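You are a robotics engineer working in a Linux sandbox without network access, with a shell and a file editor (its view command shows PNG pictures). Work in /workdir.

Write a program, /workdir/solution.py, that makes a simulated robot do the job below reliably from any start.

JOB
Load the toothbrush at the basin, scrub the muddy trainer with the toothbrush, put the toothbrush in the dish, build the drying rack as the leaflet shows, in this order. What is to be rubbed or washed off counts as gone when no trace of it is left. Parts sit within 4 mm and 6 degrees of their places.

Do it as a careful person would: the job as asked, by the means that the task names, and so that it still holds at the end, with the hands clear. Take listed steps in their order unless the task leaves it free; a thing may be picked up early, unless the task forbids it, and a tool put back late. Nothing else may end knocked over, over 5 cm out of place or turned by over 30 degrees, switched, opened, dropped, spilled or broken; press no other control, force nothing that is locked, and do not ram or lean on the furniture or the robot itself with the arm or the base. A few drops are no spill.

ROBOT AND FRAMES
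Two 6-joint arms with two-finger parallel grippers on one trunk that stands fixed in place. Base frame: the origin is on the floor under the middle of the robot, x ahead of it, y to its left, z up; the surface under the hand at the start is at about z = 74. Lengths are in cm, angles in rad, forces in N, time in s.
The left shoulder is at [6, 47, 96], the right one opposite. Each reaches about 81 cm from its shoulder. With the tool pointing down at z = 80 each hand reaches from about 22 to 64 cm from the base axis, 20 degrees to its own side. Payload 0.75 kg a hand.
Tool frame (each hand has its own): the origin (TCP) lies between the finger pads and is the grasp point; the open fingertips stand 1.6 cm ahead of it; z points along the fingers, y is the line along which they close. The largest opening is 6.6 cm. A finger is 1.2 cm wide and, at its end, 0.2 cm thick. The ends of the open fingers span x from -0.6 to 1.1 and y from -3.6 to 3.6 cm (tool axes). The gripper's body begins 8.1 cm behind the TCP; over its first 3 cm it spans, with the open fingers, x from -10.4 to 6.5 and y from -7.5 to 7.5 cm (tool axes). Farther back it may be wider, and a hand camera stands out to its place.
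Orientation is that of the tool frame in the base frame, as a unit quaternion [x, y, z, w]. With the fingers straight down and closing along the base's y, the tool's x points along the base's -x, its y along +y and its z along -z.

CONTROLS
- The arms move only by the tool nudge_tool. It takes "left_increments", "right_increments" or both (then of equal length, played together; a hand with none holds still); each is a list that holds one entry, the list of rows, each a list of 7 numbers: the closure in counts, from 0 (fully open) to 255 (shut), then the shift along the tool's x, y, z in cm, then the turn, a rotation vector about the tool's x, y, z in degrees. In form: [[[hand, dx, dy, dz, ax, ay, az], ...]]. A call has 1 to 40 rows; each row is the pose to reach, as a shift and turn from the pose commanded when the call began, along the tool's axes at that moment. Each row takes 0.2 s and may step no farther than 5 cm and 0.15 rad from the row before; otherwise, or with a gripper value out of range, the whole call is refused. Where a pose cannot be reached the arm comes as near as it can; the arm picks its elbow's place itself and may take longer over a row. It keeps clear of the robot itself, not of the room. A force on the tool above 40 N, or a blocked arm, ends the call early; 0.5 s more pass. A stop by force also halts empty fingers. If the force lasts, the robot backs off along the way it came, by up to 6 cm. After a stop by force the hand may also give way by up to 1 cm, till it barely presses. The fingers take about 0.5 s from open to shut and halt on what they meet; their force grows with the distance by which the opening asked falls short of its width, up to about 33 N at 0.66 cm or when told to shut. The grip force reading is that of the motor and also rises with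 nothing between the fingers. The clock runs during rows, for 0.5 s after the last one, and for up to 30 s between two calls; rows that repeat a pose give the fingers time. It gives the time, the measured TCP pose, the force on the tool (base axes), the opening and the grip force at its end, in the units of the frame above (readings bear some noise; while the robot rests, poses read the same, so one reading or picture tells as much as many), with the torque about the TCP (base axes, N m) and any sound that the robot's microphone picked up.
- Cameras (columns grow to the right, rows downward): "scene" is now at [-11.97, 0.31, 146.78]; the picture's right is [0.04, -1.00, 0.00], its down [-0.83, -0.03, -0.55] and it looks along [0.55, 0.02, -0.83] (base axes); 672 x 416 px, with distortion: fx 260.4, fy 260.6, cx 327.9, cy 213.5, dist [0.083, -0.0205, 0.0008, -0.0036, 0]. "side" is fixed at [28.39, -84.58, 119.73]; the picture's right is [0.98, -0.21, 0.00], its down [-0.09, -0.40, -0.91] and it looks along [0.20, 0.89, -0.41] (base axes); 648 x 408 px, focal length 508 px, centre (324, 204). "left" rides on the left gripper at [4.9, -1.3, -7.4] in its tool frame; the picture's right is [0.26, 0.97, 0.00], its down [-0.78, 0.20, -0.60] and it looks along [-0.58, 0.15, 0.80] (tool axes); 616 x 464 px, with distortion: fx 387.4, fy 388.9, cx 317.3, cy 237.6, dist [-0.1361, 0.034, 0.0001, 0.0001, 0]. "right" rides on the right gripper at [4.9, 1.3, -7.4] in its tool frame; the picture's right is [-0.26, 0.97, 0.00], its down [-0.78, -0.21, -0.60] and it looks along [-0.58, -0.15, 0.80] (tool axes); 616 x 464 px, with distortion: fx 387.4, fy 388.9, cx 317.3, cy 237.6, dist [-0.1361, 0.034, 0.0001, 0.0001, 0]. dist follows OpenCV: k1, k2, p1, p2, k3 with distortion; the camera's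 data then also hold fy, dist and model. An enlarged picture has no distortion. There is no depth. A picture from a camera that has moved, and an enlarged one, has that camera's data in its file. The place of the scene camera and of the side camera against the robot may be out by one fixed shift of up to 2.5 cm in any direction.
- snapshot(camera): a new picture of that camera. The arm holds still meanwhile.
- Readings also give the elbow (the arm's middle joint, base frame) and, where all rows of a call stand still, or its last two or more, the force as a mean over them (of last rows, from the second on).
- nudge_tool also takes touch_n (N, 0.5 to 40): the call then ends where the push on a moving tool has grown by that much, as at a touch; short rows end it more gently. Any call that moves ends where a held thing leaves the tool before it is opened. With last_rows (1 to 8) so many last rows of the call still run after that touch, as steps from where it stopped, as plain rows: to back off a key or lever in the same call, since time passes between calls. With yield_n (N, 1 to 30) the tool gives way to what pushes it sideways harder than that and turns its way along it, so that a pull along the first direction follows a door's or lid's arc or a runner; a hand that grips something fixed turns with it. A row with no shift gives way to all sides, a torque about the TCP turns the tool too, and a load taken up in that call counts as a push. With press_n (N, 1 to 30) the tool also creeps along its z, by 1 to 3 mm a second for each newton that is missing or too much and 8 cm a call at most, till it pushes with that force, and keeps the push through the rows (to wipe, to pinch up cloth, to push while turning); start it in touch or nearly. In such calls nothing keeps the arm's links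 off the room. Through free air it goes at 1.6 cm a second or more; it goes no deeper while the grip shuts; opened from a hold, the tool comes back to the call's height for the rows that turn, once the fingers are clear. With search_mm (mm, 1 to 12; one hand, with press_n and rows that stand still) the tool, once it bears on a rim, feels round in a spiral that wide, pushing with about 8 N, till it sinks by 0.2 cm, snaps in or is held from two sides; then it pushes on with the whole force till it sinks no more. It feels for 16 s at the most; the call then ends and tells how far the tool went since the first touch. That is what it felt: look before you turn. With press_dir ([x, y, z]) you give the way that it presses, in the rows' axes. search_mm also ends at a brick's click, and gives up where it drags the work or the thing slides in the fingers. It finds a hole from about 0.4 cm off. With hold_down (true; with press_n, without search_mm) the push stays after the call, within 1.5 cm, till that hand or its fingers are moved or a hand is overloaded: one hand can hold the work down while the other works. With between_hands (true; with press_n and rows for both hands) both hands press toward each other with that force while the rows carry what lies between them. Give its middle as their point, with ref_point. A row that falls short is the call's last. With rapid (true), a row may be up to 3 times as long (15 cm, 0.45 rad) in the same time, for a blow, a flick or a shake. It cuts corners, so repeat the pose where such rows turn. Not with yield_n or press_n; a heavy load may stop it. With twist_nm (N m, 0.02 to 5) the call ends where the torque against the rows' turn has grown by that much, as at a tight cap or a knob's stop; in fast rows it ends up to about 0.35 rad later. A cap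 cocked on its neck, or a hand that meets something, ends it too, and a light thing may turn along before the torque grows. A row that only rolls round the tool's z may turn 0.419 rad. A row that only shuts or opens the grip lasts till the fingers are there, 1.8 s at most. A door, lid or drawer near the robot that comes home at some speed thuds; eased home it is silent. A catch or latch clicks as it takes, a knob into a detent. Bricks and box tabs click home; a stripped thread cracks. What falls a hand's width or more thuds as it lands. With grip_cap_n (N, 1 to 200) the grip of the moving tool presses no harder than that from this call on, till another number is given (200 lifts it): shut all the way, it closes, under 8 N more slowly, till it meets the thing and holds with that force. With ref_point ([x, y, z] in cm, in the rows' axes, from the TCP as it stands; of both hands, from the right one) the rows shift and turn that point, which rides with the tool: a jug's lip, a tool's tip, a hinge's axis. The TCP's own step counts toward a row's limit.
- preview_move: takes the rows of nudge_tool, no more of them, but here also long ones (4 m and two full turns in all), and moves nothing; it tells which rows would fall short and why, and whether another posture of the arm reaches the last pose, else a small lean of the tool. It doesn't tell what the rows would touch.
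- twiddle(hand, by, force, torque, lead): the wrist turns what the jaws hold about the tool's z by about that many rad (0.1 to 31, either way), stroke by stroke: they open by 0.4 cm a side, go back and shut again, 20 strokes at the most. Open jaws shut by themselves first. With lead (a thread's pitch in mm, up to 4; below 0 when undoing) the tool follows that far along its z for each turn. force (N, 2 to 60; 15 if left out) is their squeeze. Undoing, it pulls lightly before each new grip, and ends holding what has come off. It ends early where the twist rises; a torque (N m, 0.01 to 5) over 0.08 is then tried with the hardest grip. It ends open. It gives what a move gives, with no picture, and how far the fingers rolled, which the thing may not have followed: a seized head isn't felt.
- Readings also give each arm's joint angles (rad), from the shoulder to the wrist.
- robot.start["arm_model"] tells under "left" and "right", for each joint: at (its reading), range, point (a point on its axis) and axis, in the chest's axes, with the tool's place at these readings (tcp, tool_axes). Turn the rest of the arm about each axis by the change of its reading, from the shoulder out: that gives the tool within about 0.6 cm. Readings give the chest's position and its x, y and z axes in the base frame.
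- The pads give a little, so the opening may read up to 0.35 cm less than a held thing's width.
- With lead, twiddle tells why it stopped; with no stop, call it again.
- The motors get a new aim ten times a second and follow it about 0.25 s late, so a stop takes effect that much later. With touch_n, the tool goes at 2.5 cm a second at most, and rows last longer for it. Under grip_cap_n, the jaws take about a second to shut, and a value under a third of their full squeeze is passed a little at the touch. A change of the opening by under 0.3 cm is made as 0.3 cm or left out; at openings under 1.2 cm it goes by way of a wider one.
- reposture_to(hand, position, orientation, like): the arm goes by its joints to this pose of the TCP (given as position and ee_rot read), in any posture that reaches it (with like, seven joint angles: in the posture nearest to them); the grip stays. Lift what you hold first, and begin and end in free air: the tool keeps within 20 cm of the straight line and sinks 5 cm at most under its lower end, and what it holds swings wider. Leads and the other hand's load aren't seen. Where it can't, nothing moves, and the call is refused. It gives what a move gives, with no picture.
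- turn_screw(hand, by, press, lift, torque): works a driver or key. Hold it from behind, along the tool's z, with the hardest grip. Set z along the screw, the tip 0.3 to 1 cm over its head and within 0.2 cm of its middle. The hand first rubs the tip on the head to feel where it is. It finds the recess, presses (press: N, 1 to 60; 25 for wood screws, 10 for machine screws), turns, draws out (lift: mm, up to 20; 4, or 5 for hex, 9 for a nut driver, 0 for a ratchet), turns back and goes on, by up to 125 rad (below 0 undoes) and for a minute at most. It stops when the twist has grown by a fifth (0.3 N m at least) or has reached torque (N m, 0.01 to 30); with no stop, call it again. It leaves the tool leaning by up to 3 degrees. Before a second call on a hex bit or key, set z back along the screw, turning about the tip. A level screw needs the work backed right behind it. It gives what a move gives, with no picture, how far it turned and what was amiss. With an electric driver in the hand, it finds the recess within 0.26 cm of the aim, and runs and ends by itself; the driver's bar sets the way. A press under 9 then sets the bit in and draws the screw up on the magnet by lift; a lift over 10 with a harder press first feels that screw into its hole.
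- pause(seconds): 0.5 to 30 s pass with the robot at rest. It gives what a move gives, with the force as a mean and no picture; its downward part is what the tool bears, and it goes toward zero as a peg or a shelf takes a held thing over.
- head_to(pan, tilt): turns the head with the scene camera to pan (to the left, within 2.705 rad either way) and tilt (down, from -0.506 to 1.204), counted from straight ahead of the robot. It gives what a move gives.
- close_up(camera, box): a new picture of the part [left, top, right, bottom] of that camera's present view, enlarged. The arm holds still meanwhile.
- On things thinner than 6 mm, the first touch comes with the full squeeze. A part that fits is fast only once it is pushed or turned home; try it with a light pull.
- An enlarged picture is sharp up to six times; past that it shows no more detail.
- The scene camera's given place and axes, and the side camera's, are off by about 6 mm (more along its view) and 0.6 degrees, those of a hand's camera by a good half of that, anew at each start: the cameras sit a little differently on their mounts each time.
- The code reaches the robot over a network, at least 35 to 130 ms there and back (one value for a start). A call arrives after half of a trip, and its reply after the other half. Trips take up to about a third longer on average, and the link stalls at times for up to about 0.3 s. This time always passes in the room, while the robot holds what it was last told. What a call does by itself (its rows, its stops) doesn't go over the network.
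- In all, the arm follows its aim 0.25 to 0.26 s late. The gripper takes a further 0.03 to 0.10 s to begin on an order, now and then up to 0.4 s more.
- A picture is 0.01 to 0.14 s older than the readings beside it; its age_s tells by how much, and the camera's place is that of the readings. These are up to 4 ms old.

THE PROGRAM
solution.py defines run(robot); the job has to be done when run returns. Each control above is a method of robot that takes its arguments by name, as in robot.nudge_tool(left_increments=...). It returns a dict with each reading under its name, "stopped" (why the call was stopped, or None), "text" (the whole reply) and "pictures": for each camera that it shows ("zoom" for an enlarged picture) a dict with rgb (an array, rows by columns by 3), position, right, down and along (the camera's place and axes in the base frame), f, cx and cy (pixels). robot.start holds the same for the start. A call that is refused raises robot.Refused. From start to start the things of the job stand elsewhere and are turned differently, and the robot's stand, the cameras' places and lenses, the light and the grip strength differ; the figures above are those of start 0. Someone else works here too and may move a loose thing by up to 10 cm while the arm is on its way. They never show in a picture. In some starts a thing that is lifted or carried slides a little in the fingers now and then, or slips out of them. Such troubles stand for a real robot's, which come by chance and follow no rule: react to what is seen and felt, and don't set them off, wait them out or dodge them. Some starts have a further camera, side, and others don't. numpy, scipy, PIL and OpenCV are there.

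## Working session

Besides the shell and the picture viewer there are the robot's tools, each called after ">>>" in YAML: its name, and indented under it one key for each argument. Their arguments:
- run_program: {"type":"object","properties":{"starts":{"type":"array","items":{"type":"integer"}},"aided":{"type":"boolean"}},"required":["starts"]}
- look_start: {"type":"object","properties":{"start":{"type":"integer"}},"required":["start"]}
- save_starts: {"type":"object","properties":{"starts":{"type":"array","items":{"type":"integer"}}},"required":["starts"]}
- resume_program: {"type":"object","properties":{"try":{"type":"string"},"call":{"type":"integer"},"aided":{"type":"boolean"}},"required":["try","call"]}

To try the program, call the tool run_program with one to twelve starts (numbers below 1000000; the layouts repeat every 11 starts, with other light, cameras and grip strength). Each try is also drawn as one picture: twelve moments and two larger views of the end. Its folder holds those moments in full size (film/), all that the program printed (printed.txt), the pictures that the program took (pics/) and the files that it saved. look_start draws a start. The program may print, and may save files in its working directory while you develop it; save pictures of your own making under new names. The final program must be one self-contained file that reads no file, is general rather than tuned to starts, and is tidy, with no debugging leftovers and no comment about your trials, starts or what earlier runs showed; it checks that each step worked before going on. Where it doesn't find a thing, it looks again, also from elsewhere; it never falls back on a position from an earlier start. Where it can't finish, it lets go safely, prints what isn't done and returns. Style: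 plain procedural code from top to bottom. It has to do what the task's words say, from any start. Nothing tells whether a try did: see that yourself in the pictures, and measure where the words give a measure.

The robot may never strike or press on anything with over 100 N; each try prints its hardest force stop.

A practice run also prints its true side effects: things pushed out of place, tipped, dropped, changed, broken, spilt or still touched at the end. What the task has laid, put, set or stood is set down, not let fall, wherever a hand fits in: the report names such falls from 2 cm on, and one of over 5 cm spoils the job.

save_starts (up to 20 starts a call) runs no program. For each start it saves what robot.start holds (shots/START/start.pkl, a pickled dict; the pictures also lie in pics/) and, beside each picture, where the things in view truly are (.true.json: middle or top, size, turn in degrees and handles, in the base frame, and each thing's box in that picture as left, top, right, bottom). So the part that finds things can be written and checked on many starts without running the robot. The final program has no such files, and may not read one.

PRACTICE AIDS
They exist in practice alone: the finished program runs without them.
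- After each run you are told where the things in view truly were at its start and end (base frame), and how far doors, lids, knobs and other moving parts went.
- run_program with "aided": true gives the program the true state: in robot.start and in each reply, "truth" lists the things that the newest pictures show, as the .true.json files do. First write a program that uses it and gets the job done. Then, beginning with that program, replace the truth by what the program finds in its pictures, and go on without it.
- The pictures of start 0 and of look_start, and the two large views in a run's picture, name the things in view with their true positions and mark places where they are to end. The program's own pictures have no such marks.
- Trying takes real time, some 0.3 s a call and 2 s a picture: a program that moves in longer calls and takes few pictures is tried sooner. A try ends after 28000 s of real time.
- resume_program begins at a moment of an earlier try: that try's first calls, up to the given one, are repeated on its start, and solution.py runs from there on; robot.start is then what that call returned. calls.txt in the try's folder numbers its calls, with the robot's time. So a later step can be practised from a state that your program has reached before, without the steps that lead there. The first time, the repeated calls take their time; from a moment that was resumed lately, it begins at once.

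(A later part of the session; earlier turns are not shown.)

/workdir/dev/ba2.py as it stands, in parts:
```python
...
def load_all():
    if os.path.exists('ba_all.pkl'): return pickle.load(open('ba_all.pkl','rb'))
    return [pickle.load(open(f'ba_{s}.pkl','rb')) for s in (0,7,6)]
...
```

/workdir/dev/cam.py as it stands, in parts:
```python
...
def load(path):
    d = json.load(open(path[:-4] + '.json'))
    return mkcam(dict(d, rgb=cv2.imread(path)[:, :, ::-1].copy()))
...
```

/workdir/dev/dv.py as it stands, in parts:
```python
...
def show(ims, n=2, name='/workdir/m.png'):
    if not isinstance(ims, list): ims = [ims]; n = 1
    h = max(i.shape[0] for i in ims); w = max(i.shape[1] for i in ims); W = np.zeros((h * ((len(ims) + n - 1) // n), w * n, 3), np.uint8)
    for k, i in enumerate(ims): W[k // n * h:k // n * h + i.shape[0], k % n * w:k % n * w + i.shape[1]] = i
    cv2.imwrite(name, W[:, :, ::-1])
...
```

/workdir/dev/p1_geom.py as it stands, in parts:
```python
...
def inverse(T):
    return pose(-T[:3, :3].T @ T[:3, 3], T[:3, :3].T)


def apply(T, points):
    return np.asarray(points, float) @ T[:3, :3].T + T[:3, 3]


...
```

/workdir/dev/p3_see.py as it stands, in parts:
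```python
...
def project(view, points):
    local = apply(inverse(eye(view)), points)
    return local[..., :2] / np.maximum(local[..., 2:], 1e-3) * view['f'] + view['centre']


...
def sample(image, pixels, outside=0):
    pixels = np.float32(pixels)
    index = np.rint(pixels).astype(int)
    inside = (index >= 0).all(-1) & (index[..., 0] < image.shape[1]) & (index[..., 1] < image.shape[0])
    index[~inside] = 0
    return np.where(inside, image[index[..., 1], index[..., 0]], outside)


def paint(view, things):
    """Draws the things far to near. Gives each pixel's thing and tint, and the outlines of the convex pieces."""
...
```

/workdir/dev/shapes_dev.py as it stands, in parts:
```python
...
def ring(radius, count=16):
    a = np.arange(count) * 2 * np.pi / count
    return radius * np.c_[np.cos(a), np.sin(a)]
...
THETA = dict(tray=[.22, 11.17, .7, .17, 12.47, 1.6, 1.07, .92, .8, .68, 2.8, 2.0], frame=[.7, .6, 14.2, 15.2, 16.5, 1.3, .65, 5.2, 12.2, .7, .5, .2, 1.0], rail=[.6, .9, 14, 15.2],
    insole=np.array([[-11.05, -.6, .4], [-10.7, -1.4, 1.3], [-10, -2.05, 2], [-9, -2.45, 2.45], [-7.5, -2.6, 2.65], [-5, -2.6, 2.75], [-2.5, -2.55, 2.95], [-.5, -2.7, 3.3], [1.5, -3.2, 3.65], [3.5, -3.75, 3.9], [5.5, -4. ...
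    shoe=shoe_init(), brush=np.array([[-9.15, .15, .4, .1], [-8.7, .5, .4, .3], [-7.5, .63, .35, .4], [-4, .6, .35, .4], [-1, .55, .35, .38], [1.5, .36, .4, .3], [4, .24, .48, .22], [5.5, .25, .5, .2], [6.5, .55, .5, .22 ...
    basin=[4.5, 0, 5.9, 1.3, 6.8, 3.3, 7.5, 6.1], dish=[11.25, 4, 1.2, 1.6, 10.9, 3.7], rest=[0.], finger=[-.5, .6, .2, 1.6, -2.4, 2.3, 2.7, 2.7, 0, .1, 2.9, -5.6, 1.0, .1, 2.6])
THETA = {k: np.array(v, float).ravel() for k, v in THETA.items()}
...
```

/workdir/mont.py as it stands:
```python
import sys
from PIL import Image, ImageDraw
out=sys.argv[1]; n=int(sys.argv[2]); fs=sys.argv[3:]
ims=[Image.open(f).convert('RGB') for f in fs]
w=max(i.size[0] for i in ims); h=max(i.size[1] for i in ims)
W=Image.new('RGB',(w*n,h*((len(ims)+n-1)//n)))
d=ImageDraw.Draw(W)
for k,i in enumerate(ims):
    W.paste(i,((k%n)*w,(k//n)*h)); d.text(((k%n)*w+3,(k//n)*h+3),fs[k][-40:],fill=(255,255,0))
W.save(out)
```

```bash
cd /workdir/dev
cat fric.py; python3 - <<'E'
import pickle,json,numpy as np
s=pickle.load(open('/workdir/shots/0/start.pkl','rb'))
for j in s['arm_model']['left']['joints'] if 'joints' in s['arm_model']['left'] else s['arm_model']['left']: print(j)
t=json.load(open('/workdir/shots/0/pics/000_scene.true.json'))
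for x in (t if isinstance(t,list) else t.get('things',t)): print(x)
E
```

```text
from kin import *
import pickle
np.set_printoptions(precision=2, suppress=True, linewidth=200)
IDX=[0,1,3,4,5,6]
def jac(h,q):
    p,R=fk(h,q); J=[]
    for i in IDX:
        d=q.copy(); d[i]+=1e-5; p2,R2=fk(h,d); J.append(np.r_[(p2-p)/100,Rot.from_matrix(R2@R.T).as_rotvec()]/1e-5)
    return np.array(J).T
if __name__=='__main__':
  for st in (0,7,6):
    L=pickle.load(open(f'../runs/007_start{st}/log.pkl','rb'))
    for h in ('left','right'):
        rows=[];prev=None
        for k,r in enumerate(L):
            if r['hand']==h and r['tag'] in('nudge','go','pause') and h in r['cmd']:
                q=np.array(r[h+'_joint angles']); qc,_=ik(h,*r['cmd'][h])
                if abs(qc[4]-q[4])>.5: prev=None; continue
                tau=jac(h,q).T@np.r_[r[h+'_force'],r[h+'_ft_torque']]
                if prev is not None: rows.append((r['tag'],q,(qc-q)[IDX],(q-prev)[IDX],tau))
                prev=q
        if st==0 and h=='right':
            for t,q,e,dq,tau in rows[9:32]: print(t[:2],np.degrees(e),np.degrees(dq).round(1),tau)
        Q=np.array([r[1] for r in rows]);E=np.degrees([r[2] for r in rows]);D=np.degrees([r[3] for r in rows]);TAU=np.array([r[4] for r in rows])
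        a=Q[:,1]+.196; f=Q[:,1]+Q[:,3]-np.pi/2
        hz=np.array([fk(h,q)[1][:,2]@[np.cos(SIDE[h]*q[0]),np.sin(SIDE[h]*q[0]),0] for q in Q])
        G={1:[np.sin(a),np.cos(f),hz],2:[np.cos(f),hz],4:[np.cos(f+Q[:,5])]}
        for j in range(6):
            g=G.get(j,[]); m=np.abs(D[:,j])>.3
            A=np.array([np.sign(D[:,j])]+g).T; c=np.linalg.lstsq(A[m],E[m,j],rcond=None)[0]
            B=np.array([TAU[:,j]]+g).T; c2=np.linalg.lstsq(B,E[:,j],rcond=None)[0]
            print(st,h,j,'fric',c,'rms %.2f'%(A[m]@c-E[m,j]).std(),'| tau',c2,'rms %.2f'%(B@c2-E[:,j]).std())
at
range
point
axis
slides
tcp
tool_axes
{'name': 'toothbrush', 'centre': [51.9, 53.9, 76.0], 'size': [18.3, 1.3, 1.5], 'yaw': 5.0, 'tilt': 180, 'foot_top_z': [75.3, 76.8], 'box': [174, 150, 194, 189]}
{'name': 'basin', 'centre': [67.3, 40.6, 77.0], 'size': [15.0, 15.0, 6.1], 'yaw': -162.0, 'tilt': 0, 'foot_top_z': [74.0, 80.1], 'box': [208, 119, 251, 154]}
{'name': 'muddy trainer', 'centre': [35.5, 33.7, 79.3], 'size': [25.8, 9.5, 10.6], 'yaw': 3.0, 'tilt': 0, 'foot_top_z': [74.0, 84.6], 'box': [210, 177, 250, 247]}
{'name': 'dish', 'top': [34.3, 61.7, 74.4], 'size': [7.4, 21.8], 'yaw': -88.0}
{'name': 'rack tray', 'centre': [33.9, 10.9, 75.4], 'size': [30.0, 30.0, 2.8], 'yaw': -89.0, 'tilt': 0, 'foot_top_z': [74.0, 76.8], 'box': [248, 179, 351, 253]}
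{'name': 'side frame', 'centre': [63.0, 18.8, 74.6], 'size': [1.2, 14.6, 16.5], 'yaw': 88.0, 'tilt': 90, 'foot_top_z': [74.0, 75.2], 'box': [264, 140, 309, 170]}
{'name': 'cross rail', 'centre': [37.3, -8.7, 74.9], 'size': [30.4, 1.8, 1.8], 'yaw': -2.0, 'tilt': 0, 'foot_top_z': [74.0, 75.8], 'box': [360, 173, 367, 253]}
{'name': 'side frame', 'centre': [61.8, -2.9, 74.6], 'size': [1.2, 14.6, 16.5], 'yaw': 92.0, 'tilt': 90, 'foot_top_z': [74.0, 75.2], 'box': [324, 148, 368, 172]}
{'name': 'cross rail', 'centre': [38.0, -15.4, 74.9], 'size': [30.4, 1.8, 1.8], 'yaw': 0.0, 'tilt': 0, 'foot_top_z': [74.0, 75.8], 'box': [377, 172, 390, 252]}
{'name': 'washed trainer', 'centre': [35.0, 45.5, 79.3], 'size': [25.8, 9.5, 10.6], 'yaw': 0.0, 'tilt': 0, 'foot_top_z': [74.0, 84.6], 'box': [162, 177, 216, 248]}
{'name': 'left washed insole', 'centre': [35.8, -23.7, 75.8], 'size': [12.5, 6.6, 0.4], 'yaw': 1.0, 'tilt': 0, 'foot_top_z': [75.6, 76.0], 'box': [397, 197, 421, 230]}
{'name': 'right washed insole', 'centre': [36.0, -35.5, 75.8], 'size': [12.5, 6.6, 0.4], 'yaw': 1.0, 'tilt': 0, 'foot_top_z': [75.6, 76.0], 'box': [434, 197, 460, 230]}
{'name': 'insole ball', 'centre': [44.9, -23.7, 75.8], 'moves': 'turns', 'axis': [0.02, -1.0, 0.0], 'pivot': [42.1, -23.8, 75.8], 'now': -0.0, 'shut_open': [-50.0, 65.0], 'box': [394, 184, 419, 197]}
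{'name': 'insole toe', 'centre': [50.2, -24.0, 75.8], 'moves': 'turns', 'axis': [0.02, -1.0, 0.0], 'pivot': [47.6, -23.7, 75.8], 'now': 0.0, 'shut_open': [-50.0, 65.0], 'box': [395, 170, 417, 184]}
{'name': 'brush rest', 'centre': [50.0, 53.7, 75.1], 'size': [3.0, 13.0, 2.2], 'yaw': -85.0, 'tilt': 0, 'foot_top_z': [74.0, 76.2], 'box': [174, 160, 195, 192]}
{'name': 'insole rest', 'centre': [42.4, -29.5, 74.8], 'size': [20.0, 17.9, 1.6], 'yaw': -89.0, 'tilt': 0, 'foot_top_z': [74.0, 75.6], 'box': [391, 176, 463, 223]}
```

```bash
cd /workdir/dev; python3 - <<'E'
import json,glob
for s in range(11):
    d={}
    for f in glob.glob(f'/workdir/shots/{s}/pics/*.true.json'):
        t=json.load(open(f))
        for x in (t if isinstance(t,list) else t.get('things',t)):
            if 'centre' in x: d[(x['name'],tuple(x['centre']))]=x
    o=[]
    for n,a in (('rack tray','T'),('side frame','F'),('cross rail','R'),('muddy','M'),('washed tr','W'),('washed insole','I'),('toothbrush','B'),('basin','Ba'),('dish','D')):
        for (k,c),x in sorted(d.items()):
            if n in k: o.append('%s(%.0f,%.0f|%.0f)'%(a,c[0],c[1],x.get('yaw',0)))
    print(s,' '.join(o))
E
```

```text
0 T(34,11|-89) F(62,-3|92) F(63,19|88) R(37,-9|-2) R(38,-15|0) M(36,34|3) W(35,46|0) I(36,-24|1) I(36,-36|1) B(52,54|5) Ba(67,41|-162)
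1 T(40,-0|-89) F(65,7|89) F(66,-19|87) R(39,-20|-1) R(41,-25|1) M(46,24|5) W(40,36|0) I(45,-36|3) I(46,-48|3) B(58,48|-14) Ba(72,30|-158) D(35,51|-90)
2 T(42,4|-90) F(66,-12|89) F(68,10|97) R(40,-21|1) R(41,-15|-3) M(38,26|-1) W(38,39|4) I(38,-34|22) I(42,-45|22) B(66,50|18) Ba(65,29|82) D(36,51|-89)
3 T(43,4|-90) F(67,-9|90) F(67,10|88) R(38,-14|3) R(42,-21|2) M(48,27|6) W(40,40|-1) I(33,-32|14) I(36,-44|14) B(60,50|4) Ba(75,34|-52) D(36,54|-79)
4 T(36,5|-89) F(62,15|102) F(64,-7|85) R(36,-14|0) R(42,-45|172) M(33,31|11) W(34,46|-1) I(31,-22|-1) I(31,-34|-1) B(60,52|-1) Ba(71,37|155) D(30,62|-97)
5 T(35,-11|-87) F(61,-1|99) F(63,-21|86) R(35,-30|0) R(40,-36|5) M(32,14|0) W(36,26|1) I(42,-46|8) I(44,-57|8) B(53,36|-17) Ba(73,21|-34) D(32,38|-90)
6 T(39,6|-88) F(66,-8|99) F(67,12|90) R(38,-14|0) R(38,-20|-1) M(39,29|1) W(38,41|0) I(44,-29|-32) I(38,-39|-32) B(64,51|-22) Ba(77,32|102) D(36,55|-97)
7 T(35,0|-91) F(61,8|101) F(62,-16|86) R(35,-24|0) R(36,-18|0) M(34,22|-2) W(40,35|-5) I(30,-31|-11) I(28,-43|-11) B(55,45|5) Ba(73,29|-94) D(31,47|-93)
8 T(42,4|-92) F(66,-12|89) F(67,11|90) R(41,-19|0) R(41,-14|0) M(42,29|-3) W(40,40|0) I(28,-27|-7) I(27,-38|-7) B(63,51|27) Ba(76,32|-11)
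9 T(37,-0|-92) F(62,-16|89) F(65,6|93) R(35,-25|0) R(35,-20|-1) M(37,22|-3) W(33,34|1) I(30,-35|-2) I(30,-47|-2) B(55,46|-17) Ba(63,30|56) D(30,51|-111)
10 T(36,-1|-87) F(62,-14|91) F(65,8|90) R(36,-19|0) R(38,-27|0) M(37,23|-4) W(37,36|-1) I(44,-34|-6) I(43,-46|-6) B(62,44|-9) Ba(65,30|80) D(30,50|-76)
```

```bash
cd /workdir/dev; python3 - <<'E'
import pickle,json,numpy as np
s=pickle.load(open('/workdir/shots/0/start.pkl','rb'))
for h in ('left','right'): print(s['arm_model'][h]['range'],s['arm_model'][h]['slides'])
print([k for k in s])
E
python3 fric.py | grep fric | sort -k3,3 -s
```

```text
[[-3.05433, 3.05433], [-1.81514, 1.22173], [0.0, 0.0], [0.03491, 3.10669], [-3.05433, 3.05433], [-1.8326, 2.19911], [-3.05433, 3.05433]] [False, False, False, False, False, False, False]
[[-3.05433, 3.05433], [-1.81514, 1.22173], [0.0, 0.0], [0.03491, 3.10669], [-3.05433, 3.05433], [-1.8326, 2.19911], [-3.05433, 3.05433]] [False, False, False, False, False, False, False]
['stopped', 'text', 'time', 'left_position', 'left_ee_rot', 'left_force', 'left_ft_torque', 'left_gripper_width', 'left_grip_force', 'left_joint angles', 'left_elbow', 'right_position', 'right_ee_rot', 'right_force', 'right_ft_torque', 'right_gripper_width', 'right_grip_force', 'right_joint angles', 'right_elbow', 'chest position', 'chest axes', 'head pan, tilt', 'pictures', 'arm_model']
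0 left 0 fric [0.21] rms 0.11 | tau [-0.14] rms 0.21
0 right 0 fric [0.21] rms 0.17 | tau [-0.07] rms 0.23
7 left 0 fric [0.17] rms 0.12 | tau [-0.12] rms 0.20
7 right 0 fric [0.19] rms 0.13 | tau [-0.15] rms 0.19
6 left 0 fric [0.22] rms 0.10 | tau [-0.16] rms 0.20
6 right 0 fric [0.19] rms 0.10 | tau [-0.15] rms 0.18
0 left 1 fric [ 0.98 -1.11 -0.65 -0.4 ] rms 0.31 | tau [-0.39 -0.26 -0.78  0.25] rms 0.84
0 right 1 fric [ 1.15 -1.17 -0.62 -0.29] rms 0.23 | tau [-0.06 -0.5  -0.78 -0.16] rms 1.06
7 left 1 fric [ 0.99 -1.19 -0.72 -0.36] rms 0.24 | tau [ 0.09 -0.42 -1.2   0.54] rms 0.90
7 right 1 fric [ 1.07 -1.33 -0.68 -0.46] rms 0.25 | tau [-0.21 -0.9  -0.76 -0.81] rms 0.94
6 left 1 fric [ 1.07 -1.06 -0.72 -0.14] rms 0.18 | tau [-0.19  0.56 -1.25  0.96] rms 0.88
6 right 1 fric [ 1.12 -1.24 -0.66 -0.31] rms 0.20 | tau [-0.08 -0.25 -1.11  0.08] rms 0.96
0 left 2 fric [ 0.22 -0.42  0.26] rms 0.49 | tau [-0.1  -0.39  0.29] rms 0.45
0 right 2 fric [ 0.59 -0.49 -0.15] rms 0.33 | tau [-0.14 -0.49  0.04] rms 0.37
7 left 2 fric [ 0.52 -0.32 -0.04] rms 0.28 | tau [-0.14 -0.28 -0.12] rms 0.28
7 right 2 fric [ 0.5  -0.34  0.11] rms 0.22 | tau [-0.14 -0.3  -0.17] rms 0.26
6 left 2 fric [ 0.47 -0.39 -0.01] rms 0.22 | tau [-0.13 -0.36  0.05] rms 0.29
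6 right 2 fric [ 0.49 -0.33  0.01] rms 0.30 | tau [-0.13 -0.38 -0.04] rms 0.30
0 left 3 fric [0.18] rms 0.16 | tau [-0.25] rms 0.22
0 right 3 fric [0.23] rms 0.20 | tau [-0.12] rms 0.29
7 left 3 fric [0.2] rms 0.17 | tau [-0.22] rms 0.23
7 right 3 fric [0.18] rms 0.17 | tau [-0.27] rms 0.23
6 left 3 fric [0.22] rms 0.18 | tau [-0.37] rms 0.26
6 right 3 fric [0.18] rms 0.14 | tau [-0.38] rms 0.20
0 left 4 fric [ 0.19 -0.26] rms 0.28 | tau [-0.02 -0.38] rms 0.34
0 right 4 fric [0.29 0.05] rms 0.26 | tau [ 0.03 -0.4 ] rms 0.35
7 left 4 fric [ 0.29 -0.33] rms 0.19 | tau [ 0.03 -0.43] rms 0.31
7 right 4 fric [ 0.29 -0.3 ] rms 0.21 | tau [ 0.06 -0.37] rms 0.30
6 left 4 fric [ 0.26 -0.25] rms 0.24 | tau [ 0.02 -0.29] rms 0.33
6 right 4 fric [ 0.19 -0.22] rms 0.20 | tau [ 0.03 -0.38] rms 0.26
0 left 5 fric [0.19] rms 0.25 | tau [-2.85] rms 0.28
0 right 5 fric [0.21] rms 0.24 | tau [-2.48] rms 0.27
7 left 5 fric [0.22] rms 0.24 | tau [-3.55] rms 0.26
7 right 5 fric [0.22] rms 0.21 | tau [-2.7] rms 0.26
6 left 5 fric [0.23] rms 0.18 | tau [-3.69] rms 0.23
6 right 5 fric [0.2] rms 0.18 | tau [-3.23] rms 0.23
```

```bash
cd /workdir; python3 mont.py m.png 2 shots/0/pics/000_side.png $(ls shots/*/pics/000_side.png | sed -n '3,5p')
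```

```text
(no output)
```

View /workdir/m.png

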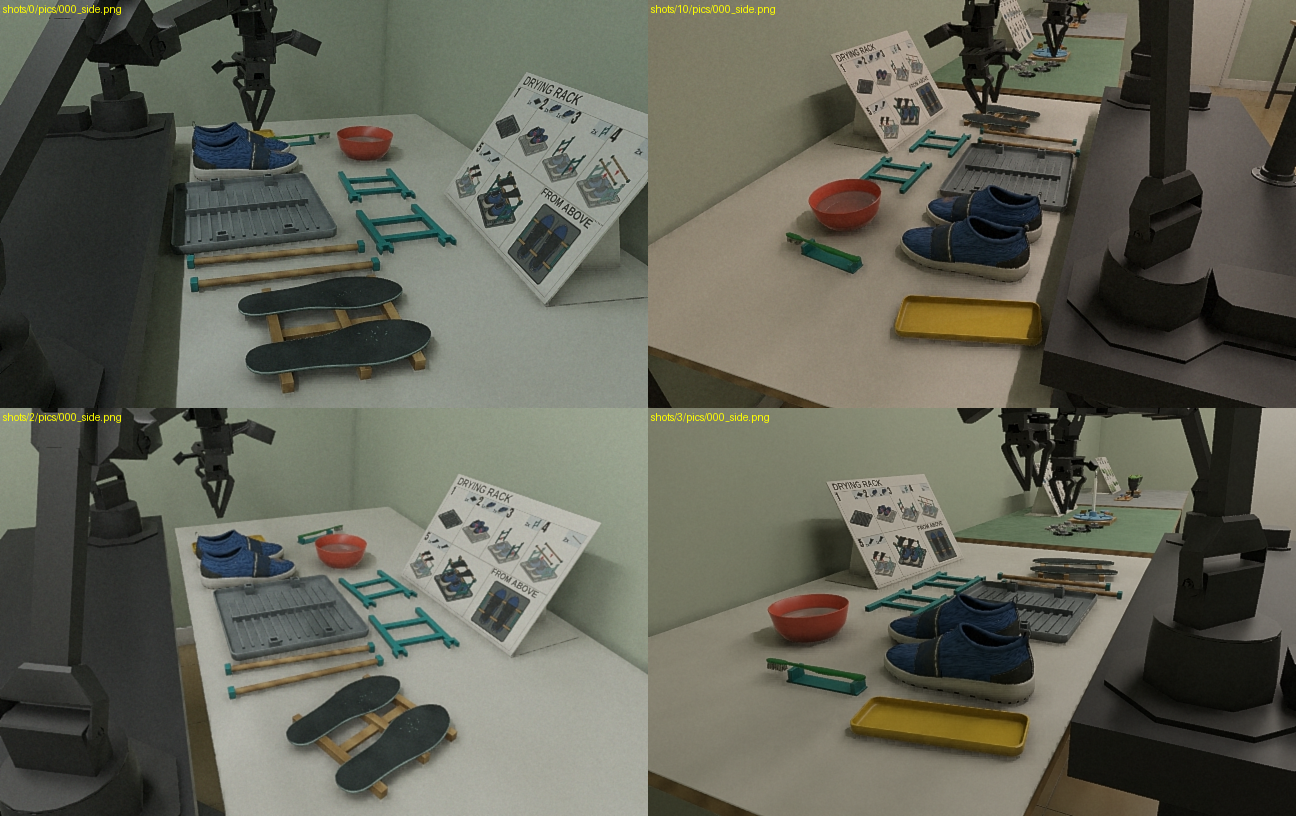

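```bash
cd /workdir/dev; cat > leafchk.py <<'E'
from dv import *
im=cv2.imread('leaf_rect.png')[:,:,::-1].copy()
print(im.shape)
def px(P): P=np.array(P); return np.int32(np.rint(np.c_[660-40*P[:,1],660-40*P[:,0]]*8))
for m in (1,-1):
    t=THETA['insole'].reshape(-1,3)
    P=np.r_[np.c_[t[:,0],m*(t[:,1]+5.6)],np.c_[t[::-1,0],m*(t[::-1,2]+5.6)]]
    cv2.polylines(im,[px(P)],True,(255,255,0),1,cv2.LINE_AA,3)
    t=THETA['shoe'].reshape(-1,15)
    P=np.r_[np.c_[t[:,0],m*(t[:,1]+5.6)],np.c_[t[::-1,0],m*(t[::-1,7]+5.6)]]
    cv2.polylines(im,[px(P)],True,(255,0,0),1,cv2.LINE_AA,3)
show(im)
print(THETA['insole'].reshape(-1,3).T); print(THETA['shoe'].reshape(-1,15)); print(THETA['brush'].reshape(-1,4).T)
E
python3 leafchk.py
```

```text
(1320, 1320, 3)
[[-11.05 -10.7  -10.    -9.    -7.5   -5.    -2.5   -0.5    1.5    3.5    5.5    7.     8.5   10.    11.2   12.8   13.21]
 [ -0.15  -1.27  -1.94  -2.35  -2.49  -2.45  -2.4   -2.53  -3.08  -3.66  -3.96  -3.94  -3.77  -3.45  -3.01  -1.83  -1.02]
 [  0.12   1.25   1.99   2.45   2.61   2.68   2.84   3.12   3.49   3.83   3.92   3.71   3.38   2.89   2.32   0.79  -0.24]]
[[-12.61  -0.77  -0.88   0.36  -0.05  -0.53   1.07   0.72   3.22   4.12   5.4    6.01   5.55   4.08   3.2 ]
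 [-12.04  -2.04  -1.96  -0.46   0.05   0.5    2.12   1.98   3.16   5.32   8.26   9.13   8.35   5.07   3.1 ]
 [-11.    -3.03  -2.99  -1.46   0.04   1.55   3.02   3.03   3.13   5.39   8.87   9.37   8.79   5.01   3.13]
 [ -9.5   -3.53  -3.56  -2.24  -0.01   2.3    3.57   3.58   3.11   5.12   8.28   8.59   8.18   4.73   3.14]
 [ -7.5   -3.56  -3.61  -2.66   0.03   2.72   3.61   3.66   3.1    4.94   7.81   7.91   7.66   4.75   3.1 ]
 [ -5.    -3.38  -3.47  -2.79   0.09   2.79   3.56   3.61   2.89   4.83   7.91   7.67   7.89   4.94   2.89]
 [ -2.5   -3.35  -3.43  -2.46   0.19   2.18   3.57   3.68   2.65   5.09   8.37   8.3    8.87   5.18   2.68]
 [ -0.5   -3.56  -3.59  -2.16   0.25   2.1    3.83   3.85   2.51   5.1    7.83   8.32   8.26   4.91   2.46]
 [  2.    -4.29  -4.19  -2.44   0.22   2.71   4.29   4.44   2.31   4.51   6.52   7.35   6.29   4.36   2.22]
 [  4.5   -4.54  -4.23  -2.65   0.12   3.48   4.27   4.49   2.14   3.84   5.3    6.07   4.76   3.56   2.1 ]
 [  7.    -4.15  -3.85  -2.7   -0.05   3.19   3.71   3.98   2.12   3.31   4.45   5.     3.72   3.09   2.12]
 [  9.    -3.73  -3.36  -2.48  -0.2    2.57   3.04   3.36   2.2    3.1    3.97   4.33   3.48   2.96   2.22]
 [ 10.6   -3.06  -2.72  -1.98  -0.31   1.71   2.24   2.55   2.52   3.07   3.66   3.86   3.51   3.07   2.52]
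 [ 11.95  -1.91  -1.73  -1.27  -0.38   0.55   0.95   1.31   2.77   2.99   3.29   3.45   3.24   3.02   2.75]
 [ 12.33  -0.72  -0.96  -0.64  -0.43  -0.48  -0.24   0.05   2.95   2.88   2.78   2.8    2.74   2.81   2.91]]
[[-9.15 -8.7  -7.5  -4.   -1.    1.5   4.    5.5   6.5   7.8   8.8   9.15]
 [ 0.2   0.64  0.63  0.55  0.63  0.36  0.23  0.38  0.67  0.63  0.53  0.22]
 [ 0.5   0.36  0.38  0.35  0.32  0.44  0.48  0.49  0.48  0.49  0.45  0.55]
 [ 0.1   0.5   0.41  0.43  0.45  0.32  0.29  0.31  0.33  0.29  0.4   0.09]]
```

View /workdir/m.png

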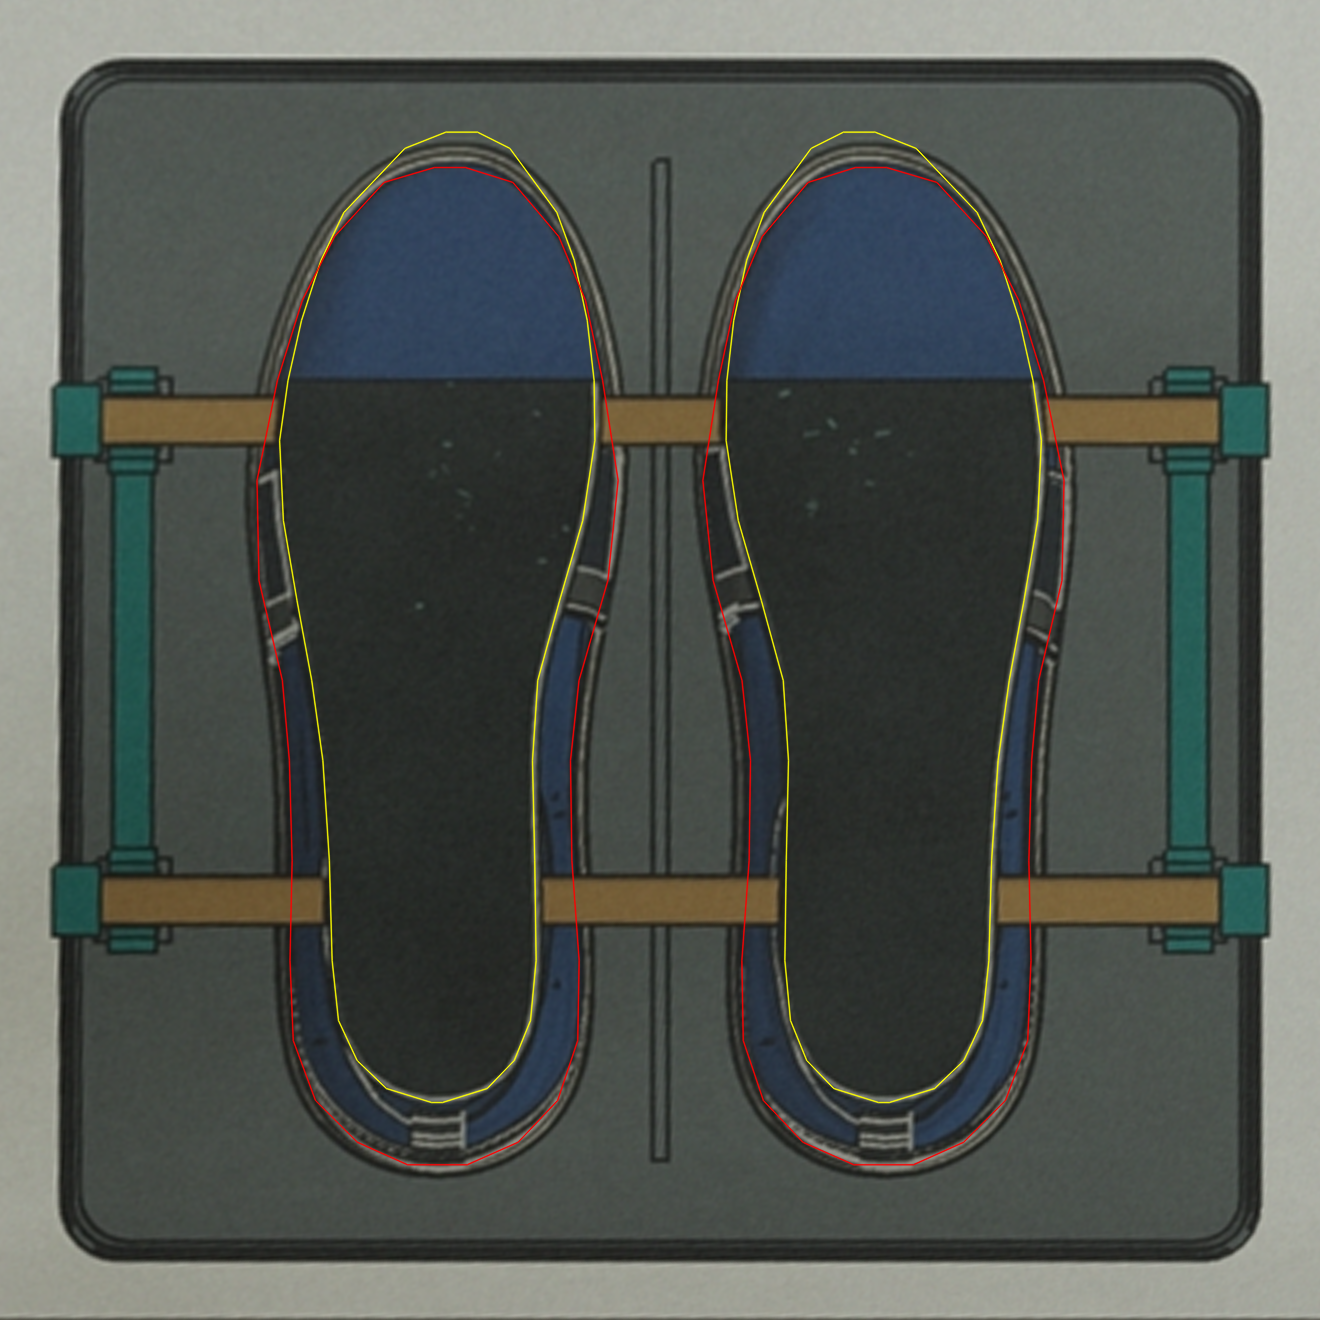

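View /workdir/start0/pics/000_scene.png

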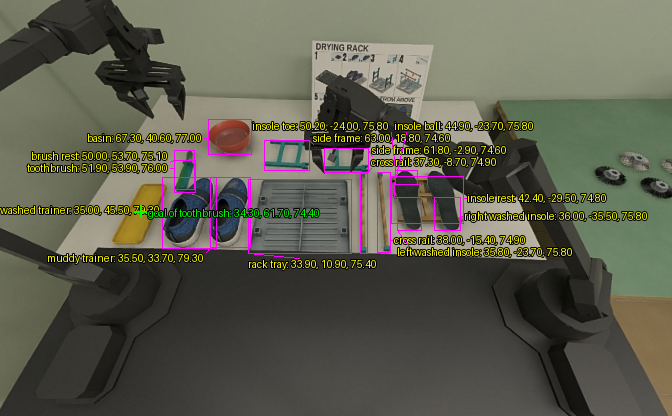

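```bash
cd /workdir/dev; cat > crops.py <<'E'
from ba2 import *
R=load_all()
def crop(v,P,size=330,r=None):
    uv=project(v,P); c=(uv.max(0)+uv.min(0))/2; s=(uv.max(0)-uv.min(0)).max()*1.15
    M=np.array([[size/s,0,size/2-c[0]*size/s],[0,size/s,size/2-c[1]*size/s]])
    im=np.clip(220*np.maximum(v['image'],0)**.7,0,255).astype(np.uint8)
    return cv2.warpAffine(im,M,(size,size),flags=cv2.INTER_CUBIC),s,sample(v['valid'],uv,False).mean()
out=[]
for name,P in (('toothbrush',box((-9,9),(-1.5,1.5),(-2,.7))),('basin',box((-6,6),(-6,6),(3,6))),('muddy trainer',box((3,12),(-4,4),(3,6))),('muddy trainer',box((-13,0),(-3,3),(6,9)))):
    C=[]
    for things,scene,sv,hv in R:
        t=[t for t in things if t['name']==name][0]
        for v in hv+sv:
            if (apply(inverse(eye(v))@t['T'],P)[:,2]<3).any(): continue
            im,s,ok=crop(v,apply(t['T'],P))
            if ok>.85 and (v not in sv if False else True): C.append((s,im))
    C.sort(key=lambda c:-c[0]); out+=[c[1] for c in C[:5]]; out+=[out[-1]]*(5-len(C[:5]))
show(out,5)
E
python3 crops.py
```

```text
(no output)
```

View /workdir/m.png

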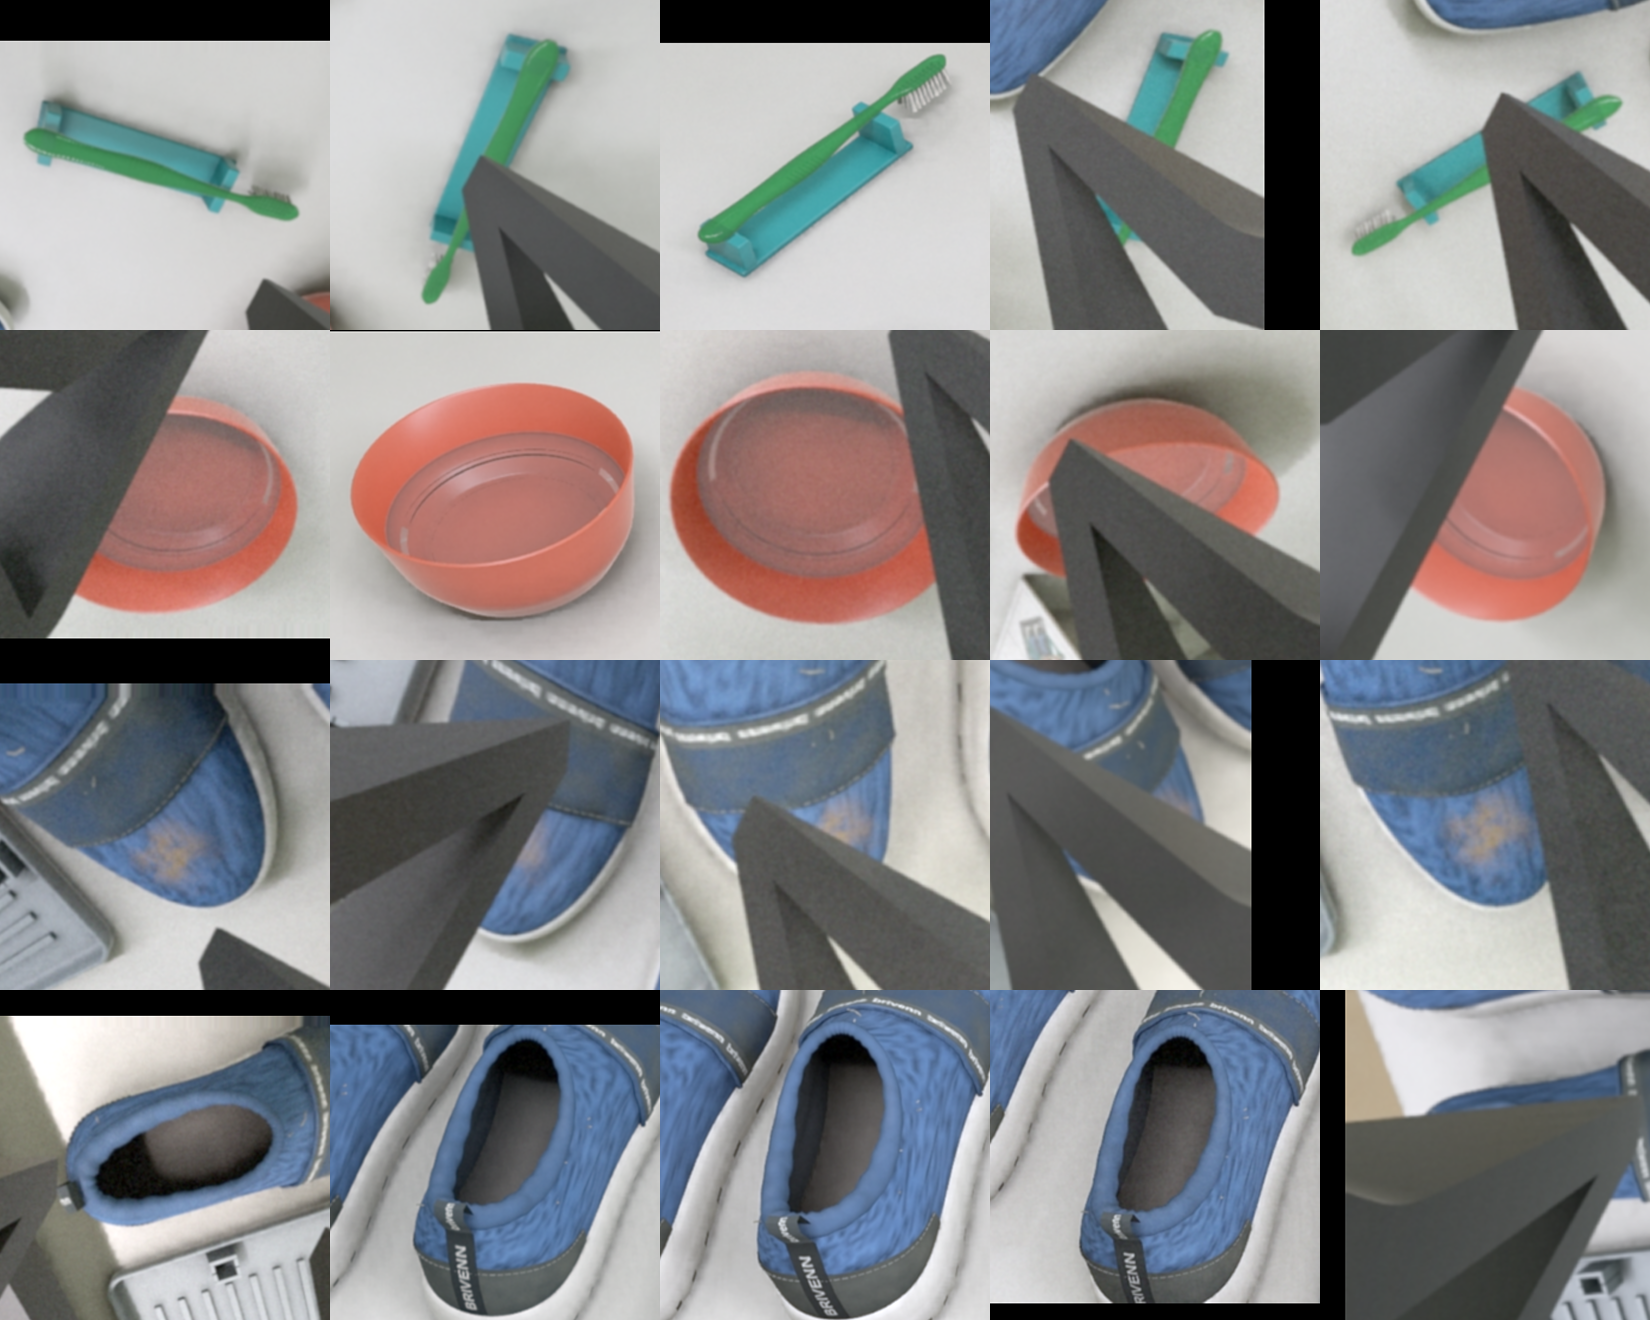

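```bash
cd /workdir/dev; cat > crops2.py <<'E'
from ba2 import *
from scipy.interpolate import LinearNDInterpolator
R=load_all()
t=THETA['shoe'].reshape(-1,15)
surf=LinearNDInterpolator(np.array([[r[0],-r[1+k],] for r in t for k in (0,2,3,4,6)]),np.array([r[8+k] for r in t for k in (0,2,3,4,6)]),0)
def rect(v,T,xs,ys,zf,k=30):
    X,Y=np.meshgrid(np.arange(xs[1],xs[0],-1/k),np.arange(ys[1],ys[0],-1/k),indexing='ij'); P=np.stack([X,Y,zf(X,Y)],-1)
    uv=np.float32(project(v,apply(T,P))); im=cv2.remap(np.clip(240*np.maximum(v['image'],0)**.7,0,255).astype(np.uint8),uv[...,0],uv[...,1],cv2.INTER_CUBIC)
    for x in range(int(xs[0]),int(xs[1])+1):
        for y in range(int(ys[0]),int(ys[1])+1): cv2.circle(im,(int((ys[1]-y)*k),int((xs[1]-x)*k)),2 if x%5==0 or y==0 else 1,(255,255,0) if x%5==0 or y==0 else (255,255,255),-1)
    return im,sample(v['valid'],uv,False).mean()
out=[]
for things,scene,sv,hv in R:
    T=[t for t in things if t['name']=='muddy trainer'][0]['T']; C=[]
    for v in hv+sv:
        if (apply(inverse(eye(v))@T,box((-13,13),(-4,4),(0,9)))[:,2]<3).any(): continue
        im,ok=rect(v,T,(-13,13),(-5,5),lambda X,Y:np.where(X<-1,8.1,surf(X,Y)),24)
        hid=0
        if 'fing' in v:
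            v['fing']['T']=v['body']['T']; lab,_=paint(v,[v['fing']]); hid=(sample(lab,project(v,apply(T,[[x,0,7] for x in range(-12,12)])),0)>=0).mean()
        C.append((ok-hid,im))
    C.sort(key=lambda c:-c[0]); out+=[c[1] for c in C[:3]]
show(out[:8],8,'/workdir/m2.png')
out=[]
for things,scene,sv,hv in R:
    T=[t for t in things if t['name']=='basin'][0]['T']
    v=max(sv,key=lambda v:sample(v['valid'],project(v,apply(T,box((-7,7),(-7,7),(0,6)))),False).mean())
    im=np.clip(220*np.maximum(v['image'],0)**.7,0,255).astype(np.uint8)
    for z,r in ((2,6.1),(3,6.6),(4,6.9)):
        for p in project(v,apply(T,np.c_[ring(r,40),np.full(40,z)])): cv2.circle(im,tuple(np.int32(p)),1,(255,255,0) if z==3 else (0,255,255),-1)
    out.append(im)
a=cv2.imread('/workdir/m2.png')[:,:,::-1]; show([a,np.hstack(out)],1)
E
python3 crops2.py
```

```text
(no output)
```

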